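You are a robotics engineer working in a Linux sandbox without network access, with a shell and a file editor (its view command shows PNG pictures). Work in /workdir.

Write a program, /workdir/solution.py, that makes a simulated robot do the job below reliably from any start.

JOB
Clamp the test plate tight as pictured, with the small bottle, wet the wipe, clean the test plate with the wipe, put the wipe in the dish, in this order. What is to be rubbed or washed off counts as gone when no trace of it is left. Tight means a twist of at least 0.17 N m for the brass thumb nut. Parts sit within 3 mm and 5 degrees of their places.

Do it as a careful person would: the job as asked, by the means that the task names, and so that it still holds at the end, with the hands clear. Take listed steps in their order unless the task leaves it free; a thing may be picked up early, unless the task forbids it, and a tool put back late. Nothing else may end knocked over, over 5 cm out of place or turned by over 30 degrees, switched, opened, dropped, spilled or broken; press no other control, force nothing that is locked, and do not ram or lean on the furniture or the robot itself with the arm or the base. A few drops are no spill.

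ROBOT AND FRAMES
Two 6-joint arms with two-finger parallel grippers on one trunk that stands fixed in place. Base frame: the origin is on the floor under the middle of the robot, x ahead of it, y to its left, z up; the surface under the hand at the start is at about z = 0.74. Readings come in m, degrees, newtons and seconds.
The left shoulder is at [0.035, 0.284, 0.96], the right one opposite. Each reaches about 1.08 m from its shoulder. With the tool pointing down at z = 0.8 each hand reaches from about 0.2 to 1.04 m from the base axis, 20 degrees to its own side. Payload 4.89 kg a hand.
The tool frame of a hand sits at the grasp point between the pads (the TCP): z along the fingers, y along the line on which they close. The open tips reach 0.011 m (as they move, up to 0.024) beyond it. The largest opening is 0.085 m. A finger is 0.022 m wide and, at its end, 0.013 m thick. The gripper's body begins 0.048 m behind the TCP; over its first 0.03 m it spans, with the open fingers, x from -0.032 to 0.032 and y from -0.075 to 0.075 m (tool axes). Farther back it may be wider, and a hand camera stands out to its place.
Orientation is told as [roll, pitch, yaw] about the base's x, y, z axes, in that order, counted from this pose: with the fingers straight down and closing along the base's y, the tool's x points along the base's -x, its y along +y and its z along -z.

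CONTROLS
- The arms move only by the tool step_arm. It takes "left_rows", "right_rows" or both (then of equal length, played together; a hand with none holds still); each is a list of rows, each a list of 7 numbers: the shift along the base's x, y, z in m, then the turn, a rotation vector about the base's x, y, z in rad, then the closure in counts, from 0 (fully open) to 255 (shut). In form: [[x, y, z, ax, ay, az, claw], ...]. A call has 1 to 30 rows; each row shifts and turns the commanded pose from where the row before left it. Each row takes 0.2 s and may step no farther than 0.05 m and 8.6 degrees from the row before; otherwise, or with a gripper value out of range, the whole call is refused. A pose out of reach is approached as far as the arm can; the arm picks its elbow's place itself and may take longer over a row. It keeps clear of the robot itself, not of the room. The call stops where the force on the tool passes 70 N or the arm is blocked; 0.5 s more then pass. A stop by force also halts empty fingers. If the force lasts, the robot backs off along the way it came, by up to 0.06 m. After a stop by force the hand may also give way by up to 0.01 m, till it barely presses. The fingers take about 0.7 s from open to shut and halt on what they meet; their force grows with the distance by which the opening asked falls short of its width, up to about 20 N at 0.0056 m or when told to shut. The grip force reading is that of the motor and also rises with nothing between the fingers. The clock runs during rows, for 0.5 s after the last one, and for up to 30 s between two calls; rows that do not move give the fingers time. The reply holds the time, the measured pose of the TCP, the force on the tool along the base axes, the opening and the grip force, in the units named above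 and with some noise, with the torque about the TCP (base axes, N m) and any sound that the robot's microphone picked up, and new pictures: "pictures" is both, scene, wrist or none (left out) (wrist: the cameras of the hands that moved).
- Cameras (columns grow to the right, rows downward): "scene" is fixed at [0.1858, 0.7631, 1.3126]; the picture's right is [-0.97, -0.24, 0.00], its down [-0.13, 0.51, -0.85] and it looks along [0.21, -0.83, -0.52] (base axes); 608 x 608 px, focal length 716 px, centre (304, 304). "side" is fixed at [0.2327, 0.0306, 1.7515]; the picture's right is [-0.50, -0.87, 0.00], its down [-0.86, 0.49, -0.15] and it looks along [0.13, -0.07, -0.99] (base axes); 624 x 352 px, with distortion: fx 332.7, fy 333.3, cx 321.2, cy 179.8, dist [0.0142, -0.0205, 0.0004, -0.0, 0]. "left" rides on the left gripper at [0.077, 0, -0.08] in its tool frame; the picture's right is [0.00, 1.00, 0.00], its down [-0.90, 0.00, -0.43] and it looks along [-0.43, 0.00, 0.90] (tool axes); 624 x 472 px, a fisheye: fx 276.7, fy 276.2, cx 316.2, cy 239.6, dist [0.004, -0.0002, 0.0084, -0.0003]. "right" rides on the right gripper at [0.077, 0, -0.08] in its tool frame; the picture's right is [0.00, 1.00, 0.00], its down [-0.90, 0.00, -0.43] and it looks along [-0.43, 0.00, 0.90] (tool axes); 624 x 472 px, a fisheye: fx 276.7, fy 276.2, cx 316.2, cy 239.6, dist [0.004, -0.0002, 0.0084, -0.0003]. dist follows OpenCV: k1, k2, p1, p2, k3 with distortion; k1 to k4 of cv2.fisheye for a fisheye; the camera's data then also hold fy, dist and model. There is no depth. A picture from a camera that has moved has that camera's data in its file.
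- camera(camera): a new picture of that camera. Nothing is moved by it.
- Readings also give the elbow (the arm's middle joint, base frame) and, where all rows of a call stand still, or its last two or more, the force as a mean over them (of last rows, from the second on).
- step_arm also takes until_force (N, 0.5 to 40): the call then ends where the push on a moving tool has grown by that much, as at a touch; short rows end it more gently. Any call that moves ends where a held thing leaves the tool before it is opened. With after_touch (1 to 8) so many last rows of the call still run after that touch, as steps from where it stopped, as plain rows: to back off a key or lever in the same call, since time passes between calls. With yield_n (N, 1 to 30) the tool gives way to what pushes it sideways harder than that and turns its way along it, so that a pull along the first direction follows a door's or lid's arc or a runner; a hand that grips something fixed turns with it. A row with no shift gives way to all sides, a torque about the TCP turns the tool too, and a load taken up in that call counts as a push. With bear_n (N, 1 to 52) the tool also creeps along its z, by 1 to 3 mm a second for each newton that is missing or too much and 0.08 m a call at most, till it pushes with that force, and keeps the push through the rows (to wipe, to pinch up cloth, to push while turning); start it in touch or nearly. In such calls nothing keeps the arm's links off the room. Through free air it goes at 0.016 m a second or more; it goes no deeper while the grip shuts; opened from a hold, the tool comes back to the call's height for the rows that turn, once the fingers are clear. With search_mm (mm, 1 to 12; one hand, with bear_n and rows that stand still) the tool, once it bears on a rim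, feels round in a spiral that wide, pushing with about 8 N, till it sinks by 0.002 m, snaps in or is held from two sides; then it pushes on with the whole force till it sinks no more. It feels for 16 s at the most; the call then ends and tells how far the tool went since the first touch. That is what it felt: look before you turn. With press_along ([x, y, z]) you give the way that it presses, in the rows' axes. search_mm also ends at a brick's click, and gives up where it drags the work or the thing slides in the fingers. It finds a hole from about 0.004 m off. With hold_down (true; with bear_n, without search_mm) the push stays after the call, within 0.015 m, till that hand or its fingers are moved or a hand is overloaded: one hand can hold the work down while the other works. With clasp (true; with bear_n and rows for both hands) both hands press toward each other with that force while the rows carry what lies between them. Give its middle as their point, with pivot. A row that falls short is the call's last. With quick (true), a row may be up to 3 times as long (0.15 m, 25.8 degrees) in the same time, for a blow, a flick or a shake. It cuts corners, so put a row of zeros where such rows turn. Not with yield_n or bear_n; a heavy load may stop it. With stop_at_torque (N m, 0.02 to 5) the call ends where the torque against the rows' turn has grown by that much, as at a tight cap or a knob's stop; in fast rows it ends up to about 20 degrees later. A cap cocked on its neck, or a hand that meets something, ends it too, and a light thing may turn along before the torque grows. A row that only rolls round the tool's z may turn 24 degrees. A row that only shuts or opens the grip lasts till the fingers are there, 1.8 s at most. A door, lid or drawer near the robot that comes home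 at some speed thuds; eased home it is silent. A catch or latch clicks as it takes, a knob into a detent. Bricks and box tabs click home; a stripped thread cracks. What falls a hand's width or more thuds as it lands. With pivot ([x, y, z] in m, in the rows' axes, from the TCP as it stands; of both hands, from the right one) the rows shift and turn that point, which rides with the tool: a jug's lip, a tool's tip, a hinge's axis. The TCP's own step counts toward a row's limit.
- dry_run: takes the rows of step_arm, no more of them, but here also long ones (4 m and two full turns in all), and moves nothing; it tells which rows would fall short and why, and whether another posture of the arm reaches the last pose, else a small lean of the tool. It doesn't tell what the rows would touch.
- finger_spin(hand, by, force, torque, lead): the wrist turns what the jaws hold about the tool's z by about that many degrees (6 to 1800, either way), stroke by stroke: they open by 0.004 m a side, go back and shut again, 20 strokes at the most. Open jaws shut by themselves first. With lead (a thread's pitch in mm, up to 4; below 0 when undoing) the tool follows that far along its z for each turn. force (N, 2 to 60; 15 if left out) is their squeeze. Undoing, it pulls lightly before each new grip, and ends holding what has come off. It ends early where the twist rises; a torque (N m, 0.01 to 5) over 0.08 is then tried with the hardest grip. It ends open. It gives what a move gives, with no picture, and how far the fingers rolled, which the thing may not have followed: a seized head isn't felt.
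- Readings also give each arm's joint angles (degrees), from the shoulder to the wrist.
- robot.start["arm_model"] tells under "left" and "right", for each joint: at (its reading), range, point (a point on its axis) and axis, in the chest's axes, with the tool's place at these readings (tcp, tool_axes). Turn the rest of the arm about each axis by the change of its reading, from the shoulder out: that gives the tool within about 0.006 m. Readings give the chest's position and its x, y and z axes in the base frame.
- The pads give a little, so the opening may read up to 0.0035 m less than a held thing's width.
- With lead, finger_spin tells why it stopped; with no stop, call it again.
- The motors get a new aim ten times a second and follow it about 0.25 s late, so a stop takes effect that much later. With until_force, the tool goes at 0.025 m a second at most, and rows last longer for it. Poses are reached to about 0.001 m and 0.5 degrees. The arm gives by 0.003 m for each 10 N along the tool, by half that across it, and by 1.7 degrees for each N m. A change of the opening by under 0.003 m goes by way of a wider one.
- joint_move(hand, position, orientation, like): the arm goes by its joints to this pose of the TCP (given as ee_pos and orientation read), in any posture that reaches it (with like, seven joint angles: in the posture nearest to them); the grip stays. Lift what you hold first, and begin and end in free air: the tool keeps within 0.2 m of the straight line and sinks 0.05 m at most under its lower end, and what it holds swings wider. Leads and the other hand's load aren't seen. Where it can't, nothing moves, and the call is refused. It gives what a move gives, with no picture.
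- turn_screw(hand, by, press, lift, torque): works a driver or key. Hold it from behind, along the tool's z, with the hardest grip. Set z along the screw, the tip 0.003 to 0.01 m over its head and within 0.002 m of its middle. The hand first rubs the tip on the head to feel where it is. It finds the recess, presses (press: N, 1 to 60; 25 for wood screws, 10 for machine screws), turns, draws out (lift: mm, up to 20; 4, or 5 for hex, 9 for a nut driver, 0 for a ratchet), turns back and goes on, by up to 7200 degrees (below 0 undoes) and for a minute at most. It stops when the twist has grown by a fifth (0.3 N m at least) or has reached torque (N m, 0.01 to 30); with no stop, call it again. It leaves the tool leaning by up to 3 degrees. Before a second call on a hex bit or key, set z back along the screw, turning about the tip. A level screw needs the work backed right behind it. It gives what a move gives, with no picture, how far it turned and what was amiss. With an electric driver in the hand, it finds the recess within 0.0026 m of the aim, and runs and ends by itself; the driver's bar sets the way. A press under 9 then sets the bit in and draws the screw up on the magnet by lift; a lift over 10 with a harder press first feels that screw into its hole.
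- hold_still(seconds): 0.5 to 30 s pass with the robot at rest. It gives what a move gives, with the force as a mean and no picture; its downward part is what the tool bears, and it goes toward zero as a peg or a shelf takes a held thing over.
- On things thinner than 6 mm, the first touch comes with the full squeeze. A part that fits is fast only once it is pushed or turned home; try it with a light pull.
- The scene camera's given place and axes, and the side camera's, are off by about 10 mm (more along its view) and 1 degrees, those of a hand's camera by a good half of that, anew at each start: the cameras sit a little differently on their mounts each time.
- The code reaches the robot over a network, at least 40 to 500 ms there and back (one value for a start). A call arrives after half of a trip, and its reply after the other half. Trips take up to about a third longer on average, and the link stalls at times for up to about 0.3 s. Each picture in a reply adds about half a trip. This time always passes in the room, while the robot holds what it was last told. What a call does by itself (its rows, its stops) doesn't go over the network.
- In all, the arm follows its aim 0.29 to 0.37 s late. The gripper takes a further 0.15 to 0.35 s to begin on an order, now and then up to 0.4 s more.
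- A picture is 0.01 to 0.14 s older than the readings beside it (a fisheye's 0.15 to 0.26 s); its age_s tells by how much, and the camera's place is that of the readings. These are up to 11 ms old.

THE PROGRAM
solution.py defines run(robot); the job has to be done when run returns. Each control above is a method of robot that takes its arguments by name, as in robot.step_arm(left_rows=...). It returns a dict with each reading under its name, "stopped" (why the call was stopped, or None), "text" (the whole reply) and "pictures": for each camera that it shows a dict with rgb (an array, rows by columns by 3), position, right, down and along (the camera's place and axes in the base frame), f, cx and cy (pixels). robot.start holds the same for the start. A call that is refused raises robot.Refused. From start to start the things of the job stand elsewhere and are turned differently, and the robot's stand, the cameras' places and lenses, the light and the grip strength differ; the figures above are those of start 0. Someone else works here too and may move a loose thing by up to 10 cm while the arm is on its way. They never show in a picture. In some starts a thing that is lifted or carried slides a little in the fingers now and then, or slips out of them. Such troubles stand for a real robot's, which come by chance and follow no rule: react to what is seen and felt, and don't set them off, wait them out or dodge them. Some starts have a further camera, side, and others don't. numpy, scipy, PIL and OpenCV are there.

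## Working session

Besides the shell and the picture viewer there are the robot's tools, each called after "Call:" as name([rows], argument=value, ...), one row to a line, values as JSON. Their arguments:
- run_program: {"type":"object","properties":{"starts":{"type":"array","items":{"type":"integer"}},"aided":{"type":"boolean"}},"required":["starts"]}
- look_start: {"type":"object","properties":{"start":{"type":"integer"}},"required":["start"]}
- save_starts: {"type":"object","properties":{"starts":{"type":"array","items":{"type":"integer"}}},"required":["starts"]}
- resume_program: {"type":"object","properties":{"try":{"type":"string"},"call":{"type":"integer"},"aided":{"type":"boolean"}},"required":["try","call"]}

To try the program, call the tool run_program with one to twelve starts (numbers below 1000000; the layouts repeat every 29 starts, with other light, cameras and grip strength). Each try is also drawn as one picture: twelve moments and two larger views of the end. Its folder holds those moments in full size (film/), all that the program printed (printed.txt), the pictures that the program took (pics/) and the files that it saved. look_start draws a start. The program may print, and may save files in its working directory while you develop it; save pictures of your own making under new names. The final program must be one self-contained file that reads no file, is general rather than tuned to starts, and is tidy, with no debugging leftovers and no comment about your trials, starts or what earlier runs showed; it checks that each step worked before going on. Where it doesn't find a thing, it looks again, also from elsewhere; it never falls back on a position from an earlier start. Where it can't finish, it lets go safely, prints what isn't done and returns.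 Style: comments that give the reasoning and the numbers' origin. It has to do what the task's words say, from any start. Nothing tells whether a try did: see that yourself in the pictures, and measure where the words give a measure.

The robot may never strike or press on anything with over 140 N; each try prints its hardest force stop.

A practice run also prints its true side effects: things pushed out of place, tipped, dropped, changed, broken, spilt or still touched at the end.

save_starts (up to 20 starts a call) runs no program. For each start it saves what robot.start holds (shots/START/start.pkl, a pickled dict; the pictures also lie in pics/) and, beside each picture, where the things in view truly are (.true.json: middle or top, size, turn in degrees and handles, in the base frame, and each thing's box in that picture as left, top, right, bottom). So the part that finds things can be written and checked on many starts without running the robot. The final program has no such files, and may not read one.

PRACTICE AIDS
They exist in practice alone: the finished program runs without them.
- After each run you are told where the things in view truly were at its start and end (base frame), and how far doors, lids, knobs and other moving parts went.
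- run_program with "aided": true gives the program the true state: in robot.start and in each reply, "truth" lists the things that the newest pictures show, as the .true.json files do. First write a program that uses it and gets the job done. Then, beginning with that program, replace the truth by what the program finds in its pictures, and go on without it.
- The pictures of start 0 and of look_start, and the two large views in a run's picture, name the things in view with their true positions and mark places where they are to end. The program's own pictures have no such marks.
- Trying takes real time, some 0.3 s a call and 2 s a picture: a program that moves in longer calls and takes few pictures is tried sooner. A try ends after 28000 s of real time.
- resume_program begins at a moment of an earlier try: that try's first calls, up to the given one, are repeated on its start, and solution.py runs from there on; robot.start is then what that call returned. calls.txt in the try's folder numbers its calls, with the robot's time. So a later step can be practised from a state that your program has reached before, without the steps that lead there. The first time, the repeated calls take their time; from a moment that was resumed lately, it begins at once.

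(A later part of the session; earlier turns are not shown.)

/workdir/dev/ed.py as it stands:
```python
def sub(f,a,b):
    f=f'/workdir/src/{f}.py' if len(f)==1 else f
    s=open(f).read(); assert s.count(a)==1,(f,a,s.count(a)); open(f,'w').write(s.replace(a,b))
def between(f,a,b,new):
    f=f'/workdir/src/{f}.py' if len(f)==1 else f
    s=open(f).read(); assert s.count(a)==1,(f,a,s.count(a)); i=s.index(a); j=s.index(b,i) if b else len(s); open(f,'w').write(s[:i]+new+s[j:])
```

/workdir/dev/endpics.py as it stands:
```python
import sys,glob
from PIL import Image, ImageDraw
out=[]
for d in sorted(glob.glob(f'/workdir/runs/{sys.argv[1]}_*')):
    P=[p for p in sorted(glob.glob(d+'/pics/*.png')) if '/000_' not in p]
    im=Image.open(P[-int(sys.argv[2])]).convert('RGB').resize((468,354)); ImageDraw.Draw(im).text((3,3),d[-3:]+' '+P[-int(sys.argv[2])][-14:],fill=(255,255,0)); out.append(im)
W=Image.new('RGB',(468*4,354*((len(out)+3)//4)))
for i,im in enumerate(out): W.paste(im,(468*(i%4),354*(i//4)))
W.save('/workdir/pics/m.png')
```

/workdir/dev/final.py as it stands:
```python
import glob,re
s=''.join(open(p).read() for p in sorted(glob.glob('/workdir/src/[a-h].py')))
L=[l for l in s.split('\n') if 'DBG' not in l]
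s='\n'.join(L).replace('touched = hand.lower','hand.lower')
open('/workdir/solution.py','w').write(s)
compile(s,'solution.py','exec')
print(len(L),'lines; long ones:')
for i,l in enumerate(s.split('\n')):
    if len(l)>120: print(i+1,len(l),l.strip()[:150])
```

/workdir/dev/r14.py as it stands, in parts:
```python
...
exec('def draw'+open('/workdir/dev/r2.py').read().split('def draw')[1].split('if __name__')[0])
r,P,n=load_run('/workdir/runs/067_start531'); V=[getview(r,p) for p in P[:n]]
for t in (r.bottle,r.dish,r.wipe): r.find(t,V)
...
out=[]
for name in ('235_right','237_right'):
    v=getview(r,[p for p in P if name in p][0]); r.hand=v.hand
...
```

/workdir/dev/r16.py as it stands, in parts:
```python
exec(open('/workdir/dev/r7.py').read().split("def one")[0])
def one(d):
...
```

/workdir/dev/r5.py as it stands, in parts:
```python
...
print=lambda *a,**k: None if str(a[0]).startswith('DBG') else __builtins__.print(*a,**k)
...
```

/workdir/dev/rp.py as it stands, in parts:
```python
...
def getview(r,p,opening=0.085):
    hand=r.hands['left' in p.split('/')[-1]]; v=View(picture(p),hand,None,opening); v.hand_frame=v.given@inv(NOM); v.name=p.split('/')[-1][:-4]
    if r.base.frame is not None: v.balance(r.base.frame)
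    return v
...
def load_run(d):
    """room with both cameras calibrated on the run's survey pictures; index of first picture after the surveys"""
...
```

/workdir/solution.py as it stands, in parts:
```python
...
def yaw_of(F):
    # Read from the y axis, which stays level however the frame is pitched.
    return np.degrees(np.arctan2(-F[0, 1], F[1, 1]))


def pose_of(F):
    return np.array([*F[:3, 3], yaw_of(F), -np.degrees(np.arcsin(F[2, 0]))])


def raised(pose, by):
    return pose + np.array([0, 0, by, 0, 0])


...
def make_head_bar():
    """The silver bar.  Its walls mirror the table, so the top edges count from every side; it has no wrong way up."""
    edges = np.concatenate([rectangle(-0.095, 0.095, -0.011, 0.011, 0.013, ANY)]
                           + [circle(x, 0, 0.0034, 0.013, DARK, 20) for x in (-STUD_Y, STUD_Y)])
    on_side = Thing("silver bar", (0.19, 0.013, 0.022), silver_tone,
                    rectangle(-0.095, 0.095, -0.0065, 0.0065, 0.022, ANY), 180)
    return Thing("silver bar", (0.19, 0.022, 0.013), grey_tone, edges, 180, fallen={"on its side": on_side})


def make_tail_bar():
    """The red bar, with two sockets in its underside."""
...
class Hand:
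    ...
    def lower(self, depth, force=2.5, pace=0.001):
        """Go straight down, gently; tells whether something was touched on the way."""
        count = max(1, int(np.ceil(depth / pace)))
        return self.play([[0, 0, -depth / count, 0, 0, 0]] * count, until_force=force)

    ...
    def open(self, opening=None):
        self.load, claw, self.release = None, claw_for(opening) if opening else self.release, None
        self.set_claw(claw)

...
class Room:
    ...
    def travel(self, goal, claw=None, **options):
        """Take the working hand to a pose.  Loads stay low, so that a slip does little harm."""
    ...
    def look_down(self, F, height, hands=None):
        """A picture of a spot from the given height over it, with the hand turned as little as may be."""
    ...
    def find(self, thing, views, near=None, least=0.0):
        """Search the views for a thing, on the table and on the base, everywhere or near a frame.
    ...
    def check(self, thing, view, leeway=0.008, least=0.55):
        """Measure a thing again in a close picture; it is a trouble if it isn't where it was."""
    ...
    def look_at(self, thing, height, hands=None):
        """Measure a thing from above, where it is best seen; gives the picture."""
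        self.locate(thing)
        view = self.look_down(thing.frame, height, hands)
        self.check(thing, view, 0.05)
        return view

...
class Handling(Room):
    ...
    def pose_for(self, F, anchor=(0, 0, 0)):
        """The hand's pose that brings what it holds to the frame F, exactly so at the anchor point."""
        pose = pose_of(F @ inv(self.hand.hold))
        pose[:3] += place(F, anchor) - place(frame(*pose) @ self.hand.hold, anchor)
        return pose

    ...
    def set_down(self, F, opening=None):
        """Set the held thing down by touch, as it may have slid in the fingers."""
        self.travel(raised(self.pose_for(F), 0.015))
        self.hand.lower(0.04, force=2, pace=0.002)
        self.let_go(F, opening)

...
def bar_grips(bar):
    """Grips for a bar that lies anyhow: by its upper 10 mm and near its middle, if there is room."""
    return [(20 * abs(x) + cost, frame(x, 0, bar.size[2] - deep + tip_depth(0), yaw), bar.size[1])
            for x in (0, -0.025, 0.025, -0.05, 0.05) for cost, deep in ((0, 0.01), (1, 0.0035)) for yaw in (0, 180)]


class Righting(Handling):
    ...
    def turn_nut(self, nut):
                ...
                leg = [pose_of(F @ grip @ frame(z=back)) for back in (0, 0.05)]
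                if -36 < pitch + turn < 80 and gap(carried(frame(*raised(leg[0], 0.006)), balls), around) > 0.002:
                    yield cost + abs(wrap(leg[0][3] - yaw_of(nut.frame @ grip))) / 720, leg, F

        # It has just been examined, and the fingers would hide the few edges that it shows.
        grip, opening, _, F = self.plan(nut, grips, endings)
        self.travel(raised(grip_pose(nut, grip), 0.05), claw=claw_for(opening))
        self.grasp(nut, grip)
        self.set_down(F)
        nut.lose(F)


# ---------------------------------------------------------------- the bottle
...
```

View /workdir/pics/m.png

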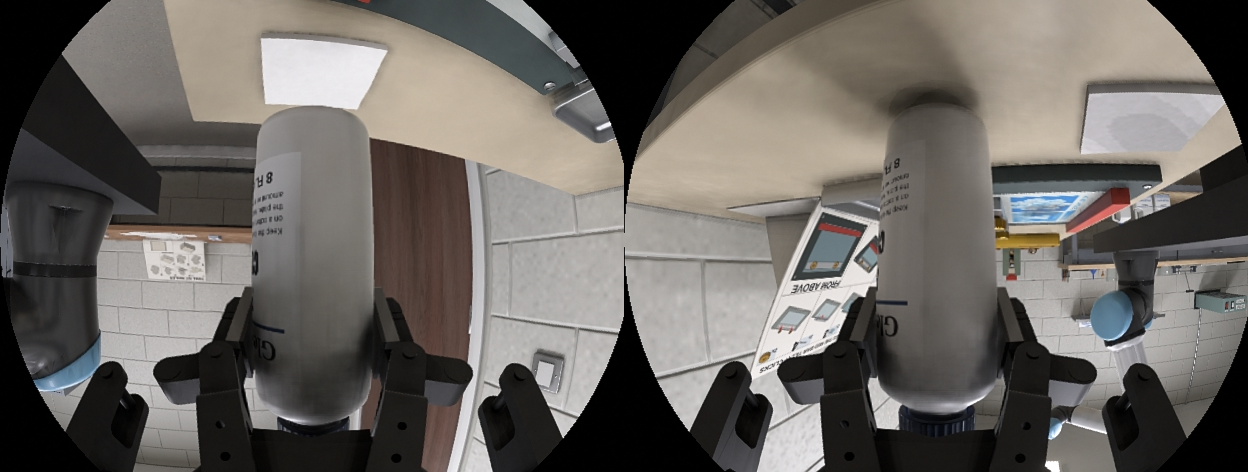

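```bash
cd /workdir && python3 - <<'E'
import sys; sys.path.insert(0,'dev')
from ed import *
sub('g','''        self.set_down(F)
        self.look_at(self.bottle, 0.26)
''','''        self.set_down(F)
        # If it has swung in the fingers, it stands aside; found in one picture, it has a merit of about 0.45.
        self.check(self.bottle, self.look_down(F, 0.26), 0.05, least=0.25)
''')
sub('f','''        self.travel(raised(self.pose_for(F), 0.015))
        self.hand.lower(0.04, force=2, pace=0.002)''','''        self.travel(raised(self.pose_for(F), 0.02))
        self.hand.lower(0.045, force=2, pace=0.002)''')
E
python3 dev/final.py; grep -c DBG solution.py; diff sol_067.py solution.py; cat > dev/r17.py <<'E'
exec(open('/workdir/dev/r7.py').read().split("def one")[0])
r,P,n=load_run('/workdir/runs/067_start531'); V=[getview(r,p) for p in P[:n]]; r.whim=0
for t in (r.bottle,r.dish,r.wipe): r.find(t,V)
v=getview(r,[p for p in P if '235_right' in p][0]); r.hand=v.hand
r.check(r.bottle,v,0.05,least=0.25); print(pose_of(r.bottle.frame).round(4))
t=make_tail_bar().models['on its side']
for c,g,w in bar_grips(t): print(round(c,2),(inv(g)[:3,3]*1e3).round(1),round(yaw_of(g)))
E
python3 dev/r17.py; cp solution.py sol_069.py; cp -r src src_069; md5sum solution.py
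```

```text
2171 lines; long ones:
0
1423,1424c1423,1424
<         self.travel(raised(self.pose_for(F), 0.015))
<         self.hand.lower(0.04, force=2, pace=0.002)
---
>         self.travel(raised(self.pose_for(F), 0.02))
>         self.hand.lower(0.045, force=2, pace=0.002)
1463,1465c1463,1468
<     """Grips for a bar that lies anyhow: by its upper 10 mm and near its middle, if there is room."""
<     return [(20 * abs(x) + cost, frame(x, 0, bar.size[2] - deep + tip_depth(0), yaw), bar.size[1])
<             for x in (0, -0.025, 0.025, -0.05, 0.05) for cost, deep in ((0, 0.01), (1, 0.0035)) for yaw in (0, 180)]
---
>     """Grips for a bar that lies anyhow: by its upper 10 mm and near its middle, if there is room.
> 
>     Held right at its middle, the red bar would show the camera neither of its ends.
>     """
>     return [(20 * abs(x + 0.02) + cost, frame(yaw=yaw) @ frame(x, 0, bar.size[2] - deep + tip_depth(0)), bar.size[1])
>             for x in (-0.02, 0.02, -0.05, 0.05) for cost, deep in ((0, 0.01), (1, 0.0035)) for yaw in (0, 180)]
1655c1658,1659
<         self.look_at(self.bottle, 0.26)
---
>         # If it has swung in the fingers, it stands aside; found in one picture, it has a merit of about 0.45.
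>         self.check(self.bottle, self.look_down(F, 0.26), 0.05, least=0.25)
[  0.4712  -0.2698   0.74   163.921   -0.    ]
0.0 [ 20.   0. -32.] 0
0.0 [ 20.  -0. -32.] 180
1.0 [ 20.    0.  -38.5] 0
1.0 [ 20.   -0.  -38.5] 180
0.8 [-20.   0. -32.] 0
0.8 [-20.  -0. -32.] 180
1.8 [-20.    0.  -38.5] 0
1.8 [-20.   -0.  -38.5] 180
0.6 [ 50.   0. -32.] 0
0.6 [ 50.  -0. -32.] 180
1.6 [ 50.    0.  -38.5] 0
1.6 [ 50.   -0.  -38.5] 180
1.4 [-50.   0. -32.] 0
1.4 [-50.  -0. -32.] 180
2.4 [-50.    0.  -38.5] 0
2.4 [-50.   -0.  -38.5] 180
e80dce21fdf43488dba499b3a6c39a82  solution.py
```

Call:
run_program(starts=[524,532,535,536,537,538,539,540,541,542,543,544], aided=false)

```text
start 524: the program ran to its end; ended at 954 s after 334 calls; force stops 0; side effects: none; picture: runs/069_start524/film.png
truly, at the start (base frame, m): test plate middle [0.327, 0.215, 0.749], turned -93.0 degrees; head clamp bar middle [0.445, 0.253, 0.746], turned -86.0 degrees; tail clamp bar middle [0.516, 0.194, 0.747], turned -91.0 degrees; brass thumb nut middle [0.465, 0.036, 0.747], turned 29.0 degrees; brass thumb nut middle [0.593, 0.202, 0.747], turned 107.0 degrees; small bottle middle [0.557, 0.005, 0.813], turned 102.0 degrees; wipe middle [0.302, -0.26, 0.743]; waste top [0.544, -0.171, 0.744], turned -100.0 degrees; small bottle flip lid middle [0.527, -0.001, 0.902], turned to 130.0 degrees (shut 0.0, open 140.0); small bottle cap middle [0.557, 0.005, 0.88], turned 102.0 degrees; leaflet middle [0.733, -0.031, 0.873], turned -87.0 degrees; dish middle [0.544, -0.171, 0.751], turned -100.0 degrees; keeper cap middle [0.402, 0.59, 0.874], turned -90.0 degrees; scrap tray middle [0.402, 0.455, 0.757], turned -90.0 degrees; gum pipe middle [0.402, 0.695, 0.853],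 turned -90.0 degrees; steel roller middle [0.402, 0.695, 0.819], turned -90.0 degrees
truly, at the end (base frame, m): test plate middle [0.353, -0.05, 0.765], turned -90.0 degrees; head clamp bar middle [0.407, -0.051, 0.763], turned -90.0 degrees; tail clamp bar middle [0.289, -0.05, 0.764], turned -90.0 degrees; brass thumb nut middle [0.406, 0.01, 0.777], turned -151.0 degrees; brass thumb nut middle [0.406, -0.11, 0.777], turned -147.0 degrees; small bottle middle [0.556, 0.005, 0.813], turned 102.0 degrees; wipe middle [0.542, -0.171, 0.747]; waste top [0.544, -0.171, 0.744], turned -100.0 degrees; keeper cap middle [0.402, 0.59, 0.874], turned -90.0 degrees; gum pipe middle [0.402, 0.695, 0.853], turned -90.0 degrees; steel roller middle [0.402, 0.695, 0.819], turned -90.0 degrees; new blue roller middle [0.402, 0.695, 0.786], turned -90.0 degrees; scrap tray middle [0.402, 0.455, 0.757], turned -90.0 degrees
truly, parts that move: small bottle flip lid turns from 0 (shut) to 140 (open) degrees: 130 at the start, 130 to 130.1 on the way, 130.1 at the end
Trouble: the red bar is not where it was
Done.

start 532: the program ran to its end; ended at 927 s after 273 calls; force stops 0; side effects: none; picture: runs/069_start532/film.png
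truly, at the start (base frame, m): test plate middle [0.423, 0.111, 0.749], turned -84.0 degrees; head clamp bar middle [0.545, 0.156, 0.746], turned -95.0 degrees; tail clamp bar middle [0.692, 0.07, 0.747], turned -91.0 degrees; brass thumb nut middle [0.506, -0.34, 0.747], turned 93.0 degrees; brass thumb nut middle [0.617, -0.045, 0.747], turned 151.0 degrees; small bottle middle [0.571, -0.402, 0.813], turned 132.0 degrees; wipe middle [0.402, -0.36, 0.743]; waste top [0.639, -0.237, 0.744], turned -96.0 degrees; small bottle cap middle [0.571, -0.402, 0.88], turned 132.0 degrees; small bottle flip lid middle [0.548, -0.423, 0.902], turned to 130.0 degrees (shut 0.0, open 140.0); leaflet middle [0.838, -0.194, 0.873], turned -94.0 degrees; dish middle [0.639, -0.237, 0.751], turned -96.0 degrees; scrap tray middle [0.502, 0.355, 0.757], turned -90.0 degrees; keeper cap middle [0.502, 0.49, 0.874], turned -90.0 degrees; gum pipe middle [0.502, 0.595, 0.853], turned -90.0 degrees; steel roller middle [0.502, 0.595, 0.819], turned -90.0 degrees
truly, at the end (base frame, m): test plate middle [0.453, -0.15, 0.765], turned -90.0 degrees; head clamp bar middle [0.506, -0.15, 0.763], turned -90.0 degrees; tail clamp bar middle [0.389, -0.15, 0.764], turned -90.0 degrees; brass thumb nut middle [0.506, -0.21, 0.777], turned -126.0 degrees; brass thumb nut middle [0.506, -0.09, 0.777], turned -63.0 degrees; small bottle middle [0.571, -0.402, 0.813], turned 132.0 degrees; wipe middle [0.633, -0.225, 0.747]; waste top [0.639, -0.237, 0.744], turned -96.0 degrees; keeper cap middle [0.502, 0.49, 0.874], turned -90.0 degrees; gum pipe middle [0.502, 0.595, 0.853], turned -90.0 degrees; small bottle flip lid middle [0.548, -0.422, 0.902], turned to 130.1 degrees (shut 0.0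, open 140.0); keeper cap middle [0.502, 0.7, 0.874], turned -90.0 degrees; steel roller middle [0.502, 0.595, 0.819], turned -90.0 degrees; small bottle cap middle [0.571, -0.402, 0.88], turned 132.0 degrees; new blue roller middle [0.502, 0.595, 0.786], turned -90.0 degrees
truly, parts that move: small bottle flip lid turns from 0 (shut) to 140 (open) degrees: 130 at the start, 130 to 130.1 on the way, 130.1 at the end
Done.

start 535: the program ran to its end; ended at 935 s after 255 calls; force stops 0; side effects: none; picture: runs/069_start535/film.png
truly, at the start (base frame, m): test plate middle [0.437, 0.221, 0.749], turned -91.0 degrees; head clamp bar middle [0.555, 0.261, 0.746], turned -97.0 degrees; tail clamp bar middle [0.644, 0.185, 0.747], turned -72.0 degrees; brass thumb nut middle [0.641, 0.039, 0.747], turned 179.0 degrees; brass thumb nut middle [0.584, -0.053, 0.747], turned -96.0 degrees; small bottle middle [0.586, -0.286, 0.813], turned -124.0 degrees; wipe middle [0.402, -0.26, 0.743]; waste top [0.626, -0.164, 0.744], turned -96.0 degrees; small bottle flip lid middle [0.612, -0.303, 0.902], turned to 130.0 degrees (shut 0.0, open 140.0); small bottle cap middle [0.586, -0.286, 0.88], turned -124.0 degrees; dish middle [0.626, -0.164, 0.751], turned -96.0 degrees; keeper cap middle [0.502, 0.59, 0.874], turned -90.0 degrees; scrap tray middle [0.502, 0.455, 0.757], turned -90.0 degrees; leaflet middle [0.84, 0.085, 0.873], turned -87.0 degrees; gum pipe middle [0.502, 0.695, 0.853], turned -90.0 degrees; steel roller middle [0.502, 0.695, 0.819], turned -90.0 degrees
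truly, at the end (base frame, m): test plate middle [0.453, -0.05, 0.765], turned -90.0 degrees; head clamp bar middle [0.506, -0.051, 0.763], turned -90.0 degrees; tail clamp bar middle [0.389, -0.05, 0.764], turned -90.0 degrees; brass thumb nut middle [0.506, -0.11, 0.777], turned -41.0 degrees; brass thumb nut middle [0.506, 0.01, 0.777], turned 45.0 degrees; small bottle middle [0.577, -0.292, 0.813], turned -126.0 degrees; wipe middle [0.63, -0.162, 0.747]; waste top [0.626, -0.164, 0.744], turned -96.0 degrees; keeper cap middle [0.502, 0.59, 0.874], turned -90.0 degrees; gum pipe middle [0.502, 0.695, 0.853], turned -90.0 degrees; steel roller middle [0.502, 0.695, 0.819], turned -90.0 degrees; new blue roller middle [0.502, 0.695, 0.786], turned -90.0 degrees; small bottle flip lid middle [0.602, -0.31, 0.902], turned to 130.1 degrees (shut 0.0, open 140.0); small bottle cap middle [0.577, -0.292, 0.88], turned -126.0 degrees; scrap tray middle [0.502, 0.455, 0.757], turned -90.0 degrees
truly, parts that move: small bottle flip lid turns from 0 (shut) to 140 (open) degrees: 130 at the start, 130 to 130.1 on the way, 130.1 at the end
Done.

start 536: the program ran to its end; ended at 976 s after 261 calls; force stops 0; side effects: none; picture: runs/069_start536/film.png
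truly, at the start (base frame, m): test plate middle [0.744, 0.244, 0.749], turned -138.0 degrees; head clamp bar middle [0.858, 0.16, 0.746], turned -128.0 degrees; tail clamp bar middle [0.833, 0.054, 0.747], turned -134.0 degrees; brass thumb nut middle [0.793, -0.097, 0.747], turned 56.0 degrees; brass thumb nut middle [0.703, -0.088, 0.747], turned 37.0 degrees; small bottle middle [0.591, -0.315, 0.813], turned 123.0 degrees; wipe middle [0.383, -0.115, 0.743]; waste top [0.647, -0.205, 0.744], turned -126.0 degrees; small bottle flip lid middle [0.565, -0.332, 0.902], turned to 130.0 degrees (shut 0.0, open 140.0); small bottle cap middle [0.591, -0.315, 0.88], turned 123.0 degrees; dish middle [0.647, -0.205, 0.751], turned -126.0 degrees
truly, at the end (base frame, m): test plate middle [0.568, -0.002, 0.765], turned -135.0 degrees; head clamp bar middle [0.605, -0.04, 0.763], turned -135.0 degrees; tail clamp bar middle [0.523, 0.043, 0.764], turned -135.0 degrees; brass thumb nut middle [0.563, -0.082, 0.777], turned 179.0 degrees; brass thumb nut middle [0.648, 0.003, 0.777], turned 8.0 degrees; small bottle middle [0.578, -0.308, 0.813], turned 123.0 degrees; wipe middle [0.653, -0.206, 0.746]; waste top [0.647, -0.205, 0.744], turned -126.0 degrees; light switch rocker middle [0.69, -0.648, 1.143], turned to 7.0 degrees (shut -7.0, open 7.0); small bottle flip lid middle [0.552, -0.325, 0.902], turned to 130.1 degrees (shut 0.0, open 140.0); small bottle cap middle [0.578, -0.308, 0.88], turned 123.0 degrees
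truly, parts that move: small bottle flip lid turns from 0 (shut) to 140 (open) degrees: 130 at the start, 130 to 130.1 on the way, 130.1 at the end; light switch rocker turns from -7 (shut) to 7 (open) degrees: 7 at the start, 7 to 7 on the way, 7 at the end
Trouble: stopped in row 2 (left hand): the held thing left the tool; the commanded pose is now the measured one
Done.

start 537: the program ran to its end; ended at 1167 s after 304 calls; force stops 0; side effects: none; picture: runs/069_start537/film.png
truly, at the start (base frame, m): test plate middle [0.38, 0.114, 0.749], turned -65.0 degrees; head clamp bar middle [0.605, 0.032, 0.746], turned 95.0 degrees; tail clamp bar middle [0.541, 0.179, 0.747], turned -100.0 degrees; brass thumb nut middle [0.537, -0.039, 0.747], turned 148.0 degrees; brass thumb nut middle [0.553, -0.11, 0.747], turned -23.0 degrees; small bottle middle [0.466, -0.297, 0.813], turned -136.0 degrees; wipe middle [0.352, -0.31, 0.743]; waste top [0.587, -0.21, 0.744], turned -90.0 degrees; small bottle flip lid middle [0.487, -0.32, 0.902], turned to 130.0 degrees (shut 0.0, open 140.0); small bottle cap middle [0.466, -0.297, 0.88], turned -136.0 degrees; dish middle [0.587, -0.21, 0.751], turned -90.0 degrees; leaflet middle [0.792, -0.032, 0.873], turned -82.0 degrees; scrap tray middle [0.452, 0.405, 0.757], turned -90.0 degrees; keeper cap middle [0.452, 0.54, 0.874], turned -90.0 degrees
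truly, at the end (base frame, m): test plate middle [0.403, -0.1, 0.765], turned -90.0 degrees; head clamp bar middle [0.457, -0.1, 0.763], turned 90.0 degrees; tail clamp bar middle [0.339, -0.1, 0.764], turned -90.0 degrees; brass thumb nut middle [0.456, -0.04, 0.777], turned -67.0 degrees; brass thumb nut middle [0.456, -0.16, 0.777], turned 57.0 degrees; small bottle middle [0.466, -0.298, 0.813], turned -137.0 degrees; wipe middle [0.587, -0.209, 0.746]; waste top [0.587, -0.21, 0.744], turned -90.0 degrees; keeper cap middle [0.452, 0.54, 0.874], turned -90.0 degrees; gum pipe middle [0.452, 0.645, 0.853], turned -90.0 degrees; keeper cap middle [0.452, 0.75, 0.874], turned -90.0 degrees; steel roller middle [0.452, 0.645, 0.819], turned -90.0 degrees; small bottle flip lid middle [0.487, -0.32, 0.902], turned to 130.1 degrees (shut 0.0, open 140.0); small bottle cap middle [0.466, -0.298, 0.88], turned -137.0 degrees; new blue roller middle [0.452, 0.645, 0.786], turned -90.0 degrees; scrap tray middle [0.452, 0.405, 0.757], turned -90.0 degrees
truly, parts that move: small bottle flip lid turns from 0 (shut) to 140 (open) degrees: 130 at the start, 130 to 130.1 on the way, 130.1 at the end
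Done.

start 538: the program ran to its end; ended at 957 s after 285 calls; force stops 0; side effects: none; picture: runs/069_start538/film.png
truly, at the start (base frame, m): test plate middle [0.732, 0.214, 0.749], turned 138.0 degrees; head clamp bar middle [0.827, 0.116, 0.746], turned -133.0 degrees; tail clamp bar middle [0.873, 0.088, 0.747], turned -129.0 degrees; brass thumb nut middle [0.488, -0.17, 0.747], turned -143.0 degrees; brass thumb nut middle [0.74, -0.054, 0.747], turned 134.0 degrees; small bottle middle [0.447, -0.218, 0.813], turned 163.0 degrees; wipe middle [0.383, -0.115, 0.743]; waste top [0.634, -0.213, 0.744], turned -148.0 degrees; small bottle flip lid middle [0.439, -0.248, 0.902], turned to 130.0 degrees (shut 0.0, open 140.0); small bottle cap middle [0.447, -0.218, 0.88], turned 163.0 degrees; dish middle [0.634, -0.213, 0.751], turned -148.0 degrees; leaflet middle [0.836, -0.304, 0.873], turned -129.0 degrees
truly, at the end (base frame, m): test plate middle [0.568, -0.002, 0.765], turned -135.0 degrees; head clamp bar middle [0.605, -0.04, 0.763], turned -135.0 degrees; tail clamp bar middle [0.523, 0.043, 0.764], turned -135.0 degrees; brass thumb nut middle [0.563, -0.082, 0.777], turned 13.0 degrees; brass thumb nut middle [0.648, 0.003, 0.777], turned 113.0 degrees; small bottle middle [0.449, -0.218, 0.813], turned 163.0 degrees; wipe middle [0.634, -0.212, 0.747]; waste top [0.634, -0.213, 0.744], turned -148.0 degrees; small bottle flip lid middle [0.44, -0.248, 0.902], turned to 130.1 degrees (shut 0.0, open 140.0); small bottle cap middle [0.449, -0.218, 0.88], turned 163.0 degrees
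truly, parts that move: small bottle flip lid turns from 0 (shut) to 140 (open) degrees: 130 at the start, 130 to 130.1 on the way, 130.1 at the end; light switch rocker turns from -7 (shut) to 7 (open) degrees: 7 at the start, 7 to 7 on the way, 7 at the end
Done.

start 539: the program ran to its end; ended at 1065 s after 316 calls; force stops 0; side effects: none; picture: runs/069_start539/film.png
truly, at the start (base frame, m): test plate middle [0.31, 0.203, 0.749], turned 4.0 degrees; head clamp bar middle [0.475, 0.262, 0.746], turned -81.0 degrees; tail clamp bar middle [0.526, 0.307, 0.747], turned -90.0 degrees; brass thumb nut middle [0.386, -0.163, 0.747], turned 104.0 degrees; brass thumb nut middle [0.573, 0.187, 0.747], turned 105.0 degrees; small bottle middle [0.533, -0.221, 0.813], turned 52.0 degrees; wipe middle [0.302, -0.21, 0.743]; waste top [0.531, -0.083, 0.744], turned -88.0 degrees; small bottle flip lid middle [0.509, -0.202, 0.902], turned to 130.0 degrees (shut 0.0, open 140.0); small bottle cap middle [0.533, -0.221, 0.88], turned 52.0 degrees; dish middle [0.531, -0.083, 0.751], turned -88.0 degrees; leaflet middle [0.734, 0.064, 0.873], turned -94.0 degrees; light switch rocker middle [0.896, -0.37, 1.143], turned to 7.0 degrees (shut -7.0, open 7.0); scrap tray middle [0.402, 0.505, 0.757], turned -90.0 degrees; keeper cap middle [0.402, 0.64, 0.874], turned -90.0 degrees
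truly, at the end (base frame, m): test plate middle [0.353, 0.001, 0.765], turned -90.0 degrees; head clamp bar middle [0.406, 0.0, 0.763], turned -90.0 degrees; tail clamp bar middle [0.289, 0.0, 0.764], turned -90.0 degrees; brass thumb nut middle [0.406, -0.06, 0.777], turned 3.0 degrees; brass thumb nut middle [0.406, 0.06, 0.777], turned 81.0 degrees; small bottle middle [0.53, -0.221, 0.813], turned 54.0 degrees; wipe middle [0.531, -0.081, 0.746]; waste top [0.531, -0.083, 0.744], turned -88.0 degrees; steel roller middle [0.402, 0.745, 0.819], turned -90.0 degrees; scrap tray middle [0.402, 0.505, 0.757], turned -90.0 degrees; new blue roller middle [0.402, 0.745, 0.786], turned -90.0 degrees; small bottle flip lid middle [0.505, -0.203, 0.902], turned to 130.2 degrees (shut 0.0, open 140.0)
truly, parts that move: small bottle flip lid turns from 0 (shut) to 140 (open) degrees: 130 at the start, 130 to 130.2 on the way, 130.2 at the end; light switch rocker turns from -7 (shut) to 7 (open) degrees: 7 at the start, 7 to 7 on the way, 7 at the end
Trouble: the wipe is not under the bottle
Done.

start 540: the program ran to its end; ended at 996 s after 299 calls; force stops 0; side effects: none; picture: runs/069_start540/film.png
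truly, at the start (base frame, m): test plate middle [0.444, 0.204, 0.749], turned -90.0 degrees; head clamp bar middle [0.558, 0.23, 0.746], turned 97.0 degrees; tail clamp bar middle [0.615, 0.221, 0.747], turned -90.0 degrees; brass thumb nut middle [0.666, 0.132, 0.747], turned 135.0 degrees; brass thumb nut middle [0.596, 0.068, 0.747], turned 101.0 degrees; small bottle middle [0.612, -0.235, 0.813], turned -122.0 degrees; wipe middle [0.402, -0.26, 0.743]; waste top [0.639, -0.107, 0.744], turned -85.0 degrees; small bottle cap middle [0.612, -0.235, 0.88], turned -122.0 degrees; small bottle flip lid middle [0.638, -0.252, 0.902], turned to 130.0 degrees (shut 0.0, open 140.0); keeper cap middle [0.502, 0.59, 0.874], turned -90.0 degrees; dish middle [0.639, -0.107, 0.751], turned -85.0 degrees; scrap tray middle [0.502, 0.455, 0.757], turned -90.0 degrees; leaflet middle [0.838, 0.048, 0.873], turned -97.0 degrees; gum pipe middle [0.502, 0.695, 0.853], turned -90.0 degrees; steel roller middle [0.502, 0.695, 0.819], turned -90.0 degrees
truly, at the end (base frame, m): test plate middle [0.453, -0.051, 0.765], turned -90.0 degrees; head clamp bar middle [0.506, -0.05, 0.763], turned 90.0 degrees; tail clamp bar middle [0.389, -0.05, 0.764], turned -90.0 degrees; brass thumb nut middle [0.506, -0.11, 0.777], turned -106.0 degrees; brass thumb nut middle [0.506, 0.01, 0.777], turned -133.0 degrees; small bottle middle [0.613, -0.237, 0.813], turned -121.0 degrees; wipe middle [0.64, -0.106, 0.746]; waste top [0.639, -0.107, 0.744], turned -85.0 degrees; gum pipe middle [0.502, 0.695, 0.853], turned -90.0 degrees; steel roller middle [0.502, 0.695, 0.819], turned -90.0 degrees; keeper cap middle [0.502, 0.8, 0.874], turned -90.0 degrees; new blue roller middle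 [0.502, 0.695, 0.786], turned -90.0 degrees; scrap tray middle [0.502, 0.455, 0.757], turned -90.0 degrees
truly, parts that move: small bottle flip lid turns from 0 (shut) to 140 (open) degrees: 130 at the start, 130 to 130.1 on the way, 130.1 at the end
Trouble: the nut is not where it was
Done.

start 541: the program ran to its end; ended at 959 s after 276 calls; force stops 0; side effects: none; picture: runs/069_start541/film.png
truly, at the start (base frame, m): test plate middle [0.401, 0.243, 0.749], turned -94.0 degrees; head clamp bar middle [0.553, 0.217, 0.746], turned -95.0 degrees; tail clamp bar middle [0.677, 0.124, 0.747], turned -100.0 degrees; brass thumb nut middle [0.638, 0.329, 0.747], turned 178.0 degrees; brass thumb nut middle [0.601, 0.057, 0.747], turned 167.0 degrees; small bottle middle [0.489, -0.292, 0.813], turned -50.0 degrees; wipe middle [0.402, -0.26, 0.743]; waste top [0.63, -0.206, 0.744], turned 67.0 degrees; small bottle flip lid middle [0.513, -0.273, 0.902], turned to 130.0 degrees (shut 0.0, open 140.0); small bottle cap middle [0.489, -0.292, 0.88], turned -50.0 degrees; dish middle [0.63, -0.206, 0.751], turned 67.0 degrees; leaflet middle [0.839, 0.006, 0.873], turned -85.0 degrees; scrap tray middle [0.502, 0.455, 0.757], turned -90.0 degrees; keeper cap middle [0.502, 0.59, 0.874], turned -90.0 degrees
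truly, at the end (base frame, m): test plate middle [0.451, -0.051, 0.765], turned -90.0 degrees; head clamp bar middle [0.507, -0.05, 0.763], turned -90.0 degrees; tail clamp bar middle [0.389, -0.05, 0.764], turned -90.0 degrees; brass thumb nut middle [0.506, -0.11, 0.777], turned -56.0 degrees; brass thumb nut middle [0.506, 0.01, 0.777], turned -38.0 degrees; small bottle middle [0.502, -0.293, 0.813], turned -50.0 degrees; wipe middle [0.631, -0.206, 0.747]; waste top [0.63, -0.206, 0.744], turned 67.0 degrees; small bottle cap middle [0.502, -0.293, 0.88], turned -50.0 degrees; small bottle flip lid middle [0.525, -0.273, 0.902], turned to 130.1 degrees (shut 0.0, open 140.0); new blue roller middle [0.502, 0.695, 0.786], turned -90.0 degrees; scrap tray middle [0.502, 0.455, 0.757], turned -90.0 degrees
truly, parts that move: small bottle flip lid turns from 0 (shut) to 140 (open) degrees: 130 at the start, 130 to 130.1 on the way, 130.1 at the end; light switch rocker turns from -7 (shut) to 7 (open) degrees: 7 at the start, 7 to 7 on the way, 7 at the end
Done.

start 542: the program ran to its end; ended at 922 s after 259 calls; force stops 0; side effects: none; picture: runs/069_start542/film.png
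truly, at the start (base frame, m): test plate middle [0.559, 0.239, 0.749], turned 176.0 degrees; head clamp bar middle [0.765, 0.273, 0.746], turned -78.0 degrees; tail clamp bar middle [0.703, 0.211, 0.747], turned -91.0 degrees; brass thumb nut middle [0.786, 0.032, 0.747], turned 18.0 degrees; brass thumb nut middle [0.622, -0.258, 0.747], turned 174.0 degrees; small bottle middle [0.755, -0.305, 0.813], turned -121.0 degrees; wipe middle [0.502, -0.26, 0.743]; waste top [0.727, -0.144, 0.744], turned 6.0 degrees; small bottle cap middle [0.755, -0.305, 0.88], turned -121.0 degrees; small bottle flip lid middle [0.781, -0.321, 0.902], turned to 130.0 degrees (shut 0.0, open 140.0); scrap tray middle [0.602, 0.455, 0.757], turned -90.0 degrees; keeper cap middle [0.602, 0.59, 0.874], turned -90.0 degrees; dish middle [0.727, -0.144, 0.751], turned 6.0 degrees
truly, at the end (base frame, m): test plate middle [0.553, -0.05, 0.765], turned -90.0 degrees; head clamp bar middle [0.607, -0.051, 0.763], turned -90.0 degrees; tail clamp bar middle [0.489, -0.05, 0.764], turned -90.0 degrees; brass thumb nut middle [0.606, 0.01, 0.777], turned 145.0 degrees; brass thumb nut middle [0.606, -0.11, 0.777], turned -45.0 degrees; small bottle middle [0.756, -0.306, 0.813], turned -122.0 degrees; wipe middle [0.728, -0.144, 0.747]; waste top [0.727, -0.144, 0.744], turned 6.0 degrees; keeper cap middle [0.602, 0.59, 0.874], turned -90.0 degrees; gum pipe middle [0.602, 0.695, 0.853], turned -90.0 degrees; steel roller middle [0.602, 0.695, 0.819], turned -90.0 degrees; keeper cap middle [0.602, 0.8, 0.874], turned -90.0 degrees
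truly, parts that move: small bottle flip lid turns from 0 (shut) to 140 (open) degrees: 130 at the start, 130 to 130.1 on the way, 130.1 at the end
Done.

start 543: the program ran to its end; ended at 968 s after 273 calls; force stops 0; side effects: none; picture: runs/069_start543/film.png
truly, at the start (base frame, m): test plate middle [0.756, 0.245, 0.749], turned -130.0 degrees; head clamp bar middle [0.828, 0.133, 0.746], turned 50.0 degrees; tail clamp bar middle [0.799, 0.029, 0.747], turned -136.0 degrees; brass thumb nut middle [0.493, -0.137, 0.747], turned -118.0 degrees; brass thumb nut middle [0.778, -0.083, 0.747], turned 90.0 degrees; small bottle middle [0.493, -0.259, 0.813], turned -113.0 degrees; wipe middle [0.383, -0.115, 0.743]; waste top [0.635, -0.207, 0.744], turned -131.0 degrees; small bottle flip lid middle [0.522, -0.271, 0.902], turned to 130.0 degrees (shut 0.0, open 140.0); small bottle cap middle [0.493, -0.259, 0.88], turned -113.0 degrees; dish middle [0.635, -0.207, 0.751], turned -131.0 degrees; leaflet middle [0.857, -0.237, 0.873], turned -137.0 degrees
truly, at the end (base frame, m): test plate middle [0.568, -0.002, 0.765], turned -135.0 degrees; head clamp bar middle [0.604, -0.04, 0.763], turned 45.0 degrees; tail clamp bar middle [0.523, 0.043, 0.764], turned -135.0 degrees; brass thumb nut middle [0.563, -0.082, 0.777], turned -62.0 degrees; brass thumb nut middle [0.648, 0.003, 0.777], turned 70.0 degrees; small bottle middle [0.494, -0.26, 0.813], turned -113.0 degrees; wipe middle [0.629, -0.191, 0.748]; waste top [0.635, -0.207, 0.744], turned -131.0 degrees; small bottle flip lid middle [0.523, -0.272, 0.902], turned to 130.1 degrees (shut 0.0, open 140.0); small bottle cap middle [0.494, -0.26, 0.88], turned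 -113.0 degrees
truly, parts that move: small bottle flip lid turns from 0 (shut) to 140 (open) degrees: 130 at the start, 130 to 130.1 on the way, 130.1 at the end; light switch rocker turns from -7 (shut) to 7 (open) degrees: 7 at the start, 7 to 7 on the way, 7 at the end
Done.

start 544: the program ran to its end; ended at 1033 s after 277 calls; force stops 0; side effects: none; picture: runs/069_start544/film.png
truly, at the start (base frame, m): test plate middle [0.436, 0.281, 0.749], turned -94.0 degrees; head clamp bar middle [0.554, 0.316, 0.746], turned -86.0 degrees; tail clamp bar middle [0.603, 0.163, 0.747], turned -92.0 degrees; brass thumb nut middle [0.65, 0.23, 0.747], turned -103.0 degrees; brass thumb nut middle [0.668, 0.04, 0.747], turned 135.0 degrees; small bottle middle [0.484, -0.214, 0.813], turned 19.0 degrees; wipe middle [0.402, -0.21, 0.743]; waste top [0.635, -0.117, 0.744], turned -91.0 degrees; small bottle flip lid middle [0.474, -0.185, 0.902], turned to 130.0 degrees (shut 0.0, open 140.0); small bottle cap middle [0.484, -0.214, 0.88], turned 19.0 degrees; dish middle [0.635, -0.117, 0.751], turned -91.0 degrees; keeper cap middle [0.502, 0.64, 0.874], turned -90.0 degrees; scrap tray middle [0.502, 0.505, 0.757], turned -90.0 degrees; gum pipe middle [0.502, 0.745, 0.853], turned -90.0 degrees; leaflet middle [0.791, 0.745, 0.873], turned -90.0 degrees; leaflet middle [0.83, 0.108, 0.873], turned -94.0 degrees
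truly, at the end (base frame, m): test plate middle [0.453, -0.001, 0.765], turned -90.0 degrees; head clamp bar middle [0.506, 0.0, 0.763], turned -90.0 degrees; tail clamp bar middle [0.389, 0.0, 0.764], turned -90.0 degrees; brass thumb nut middle [0.506, -0.06, 0.777], turned 21.0 degrees; brass thumb nut middle [0.506, 0.06, 0.777], turned -69.0 degrees; small bottle middle [0.513, -0.214, 0.813], turned 19.0 degrees; wipe middle [0.637, -0.115, 0.746]; waste top [0.635, -0.117, 0.744], turned -91.0 degrees; keeper cap middle [0.502, 0.64, 0.874], turned -90.0 degrees; gum pipe middle [0.502, 0.745, 0.853], turned -90.0 degrees; steel roller middle [0.502, 0.745, 0.819], turned -90.0 degrees; scrap tray middle [0.502, 0.505, 0.757], turned -90.0 degrees; new blue roller middle [0.502, 0.745, 0.786], turned -90.0 degrees; small bottle cap middle [0.513, -0.214, 0.88], turned 19.0 degrees
truly, parts that move: small bottle flip lid turns from 0 (shut) to 140 (open) degrees: 130 at the start, 130 to 130.1 on the way, 130.1 at the end
Done.
```

```bash
cd /workdir && md5sum solution.py sol_069.py && python3 dev/endpics.py 069 1 && ls -la pics/m.png
```

```text
e80dce21fdf43488dba499b3a6c39a82  solution.py
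e80dce21fdf43488dba499b3a6c39a82  sol_069.py
-rw-r--r-- 1 agent agent 2583604 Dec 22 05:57 pics/m.png
```

View /workdir/pics/m.png

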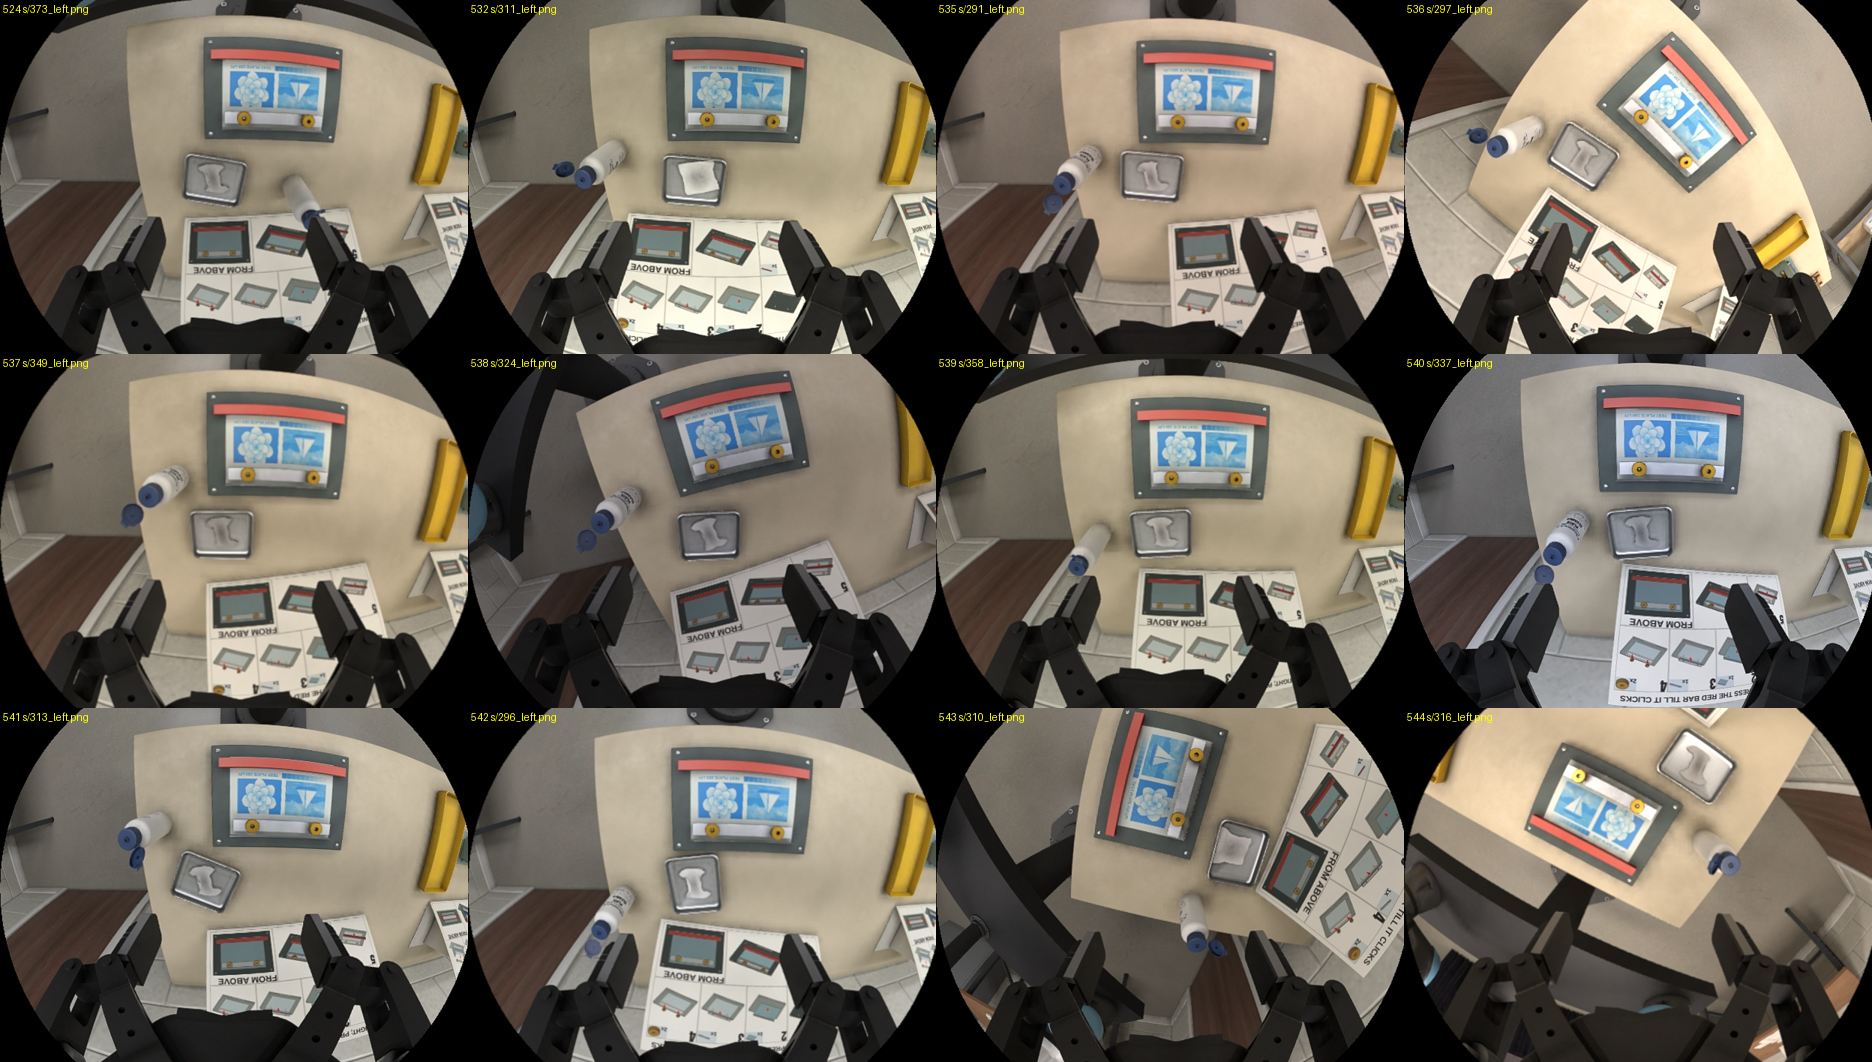

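```bash
cd /workdir && cat dev/endpics.py; cat dev/closeups.py; cat dev/mm.py; cat dev/pick.py; ls -d */069* 069* 2>/dev/null
```

```text
import sys,glob
from PIL import Image, ImageDraw
out=[]
for d in sorted(glob.glob(f'/workdir/runs/{sys.argv[1]}_*')):
    P=[p for p in sorted(glob.glob(d+'/pics/*.png')) if '/000_' not in p]
    im=Image.open(P[-int(sys.argv[2])]).convert('RGB').resize((468,354)); ImageDraw.Draw(im).text((3,3),d[-3:]+' '+P[-int(sys.argv[2])][-14:],fill=(255,255,0)); out.append(im)
W=Image.new('RGB',(468*4,354*((len(out)+3)//4)))
for i,im in enumerate(out): W.paste(im,(468*(i%4),354*(i//4)))
W.save('/workdir/pics/m.png')
import sys,glob,json,numpy as np,cv2
from PIL import Image, ImageDraw
out=[]
for d in sorted(glob.glob(f'/workdir/runs/{sys.argv[1]}_*')):
    P=[p for p in sorted(glob.glob(d+'/pics/*.png')) if '/000_' not in p]
    best=None
    # last picture in which the blue print is large
    for p in P[::-1][:22]:
        a=np.array(Image.open(p).convert('RGB')).astype(float)
        m=(a[...,2]>a[...,0]+45)&(a[...,1]>a[...,0]+20)&(a[...,2]>140)
        m[:, :120]=0; m[:,-120:]=0; m[:60]=0
        n=m.sum()
        if best is None or n>best[0]*1.25: best=(n,p,m,a)
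        if n>5500: best=(n,p,m,a); break
    n,p,m,a=best; ys,xs=np.nonzero(m); cy,cx=int(np.median(ys)),int(np.median(xs))
    im=Image.open(p).convert('RGB').crop((cx-130,cy-110,cx+130,cy+110)).resize((468,396),Image.LANCZOS); ImageDraw.Draw(im).text((3,3),d[-3:]+' '+p.split('/')[-1]+f' of {P[-1].split("/")[-1]}',fill=(255,255,0)); out.append(im)
W=Image.new('RGB',(468*4,396*((len(out)+3)//4)))
for i,im in enumerate(out): W.paste(im,(468*(i%4),396*(i//4)))
W.save('/workdir/pics/m.png')
import glob,sys
from PIL import Image, ImageDraw
# mm.py run from to : montage of pictures whose file numbers lie in the range
P=[p for p in sorted(glob.glob(f'/workdir/runs/{sys.argv[1]}/pics/*.png')) if int(sys.argv[2])<=int(p.split('/')[-1][:3])<=int(sys.argv[3])]
out=[]
for p in P:
    im=Image.open(p).convert('RGB').resize((468,354)); ImageDraw.Draw(im).text((3,3),p.split('/')[-1],fill=(255,255,0)); out.append(im)
W=Image.new('RGB',(468*4,354*((len(out)+3)//4)))
for i,im in enumerate(out): W.paste(im,(468*(i%4),354*(i//4)))
W.save('/workdir/pics/'+(sys.argv[4] if len(sys.argv)>4 else 'm')+'.png')
import sys,glob
from PIL import Image, ImageDraw
out=[]
for a in sys.argv[1:]:
    run,nums=a.split(':')
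    for n in nums.split(','):
        p=glob.glob(f'/workdir/runs/*_start{run}/pics/{int(n):03d}_*.png')[-1]
        im=Image.open(p).convert('RGB').resize((374,283)); ImageDraw.Draw(im).text((3,3),run+' '+p.split('/')[-1],fill=(255,255,0)); out.append(im)
W=Image.new('RGB',(374*5,283*((len(out)+4)//5)))
for i,im in enumerate(out): W.paste(im,(374*(i%5),283*(i//5)))
W.save('/workdir/pics/m.png')
runs/069_start524
runs/069_start532
runs/069_start535
runs/069_start536
runs/069_start537
runs/069_start538
runs/069_start539
runs/069_start540
runs/069_start541
runs/069_start542
runs/069_start543
runs/069_start544
```

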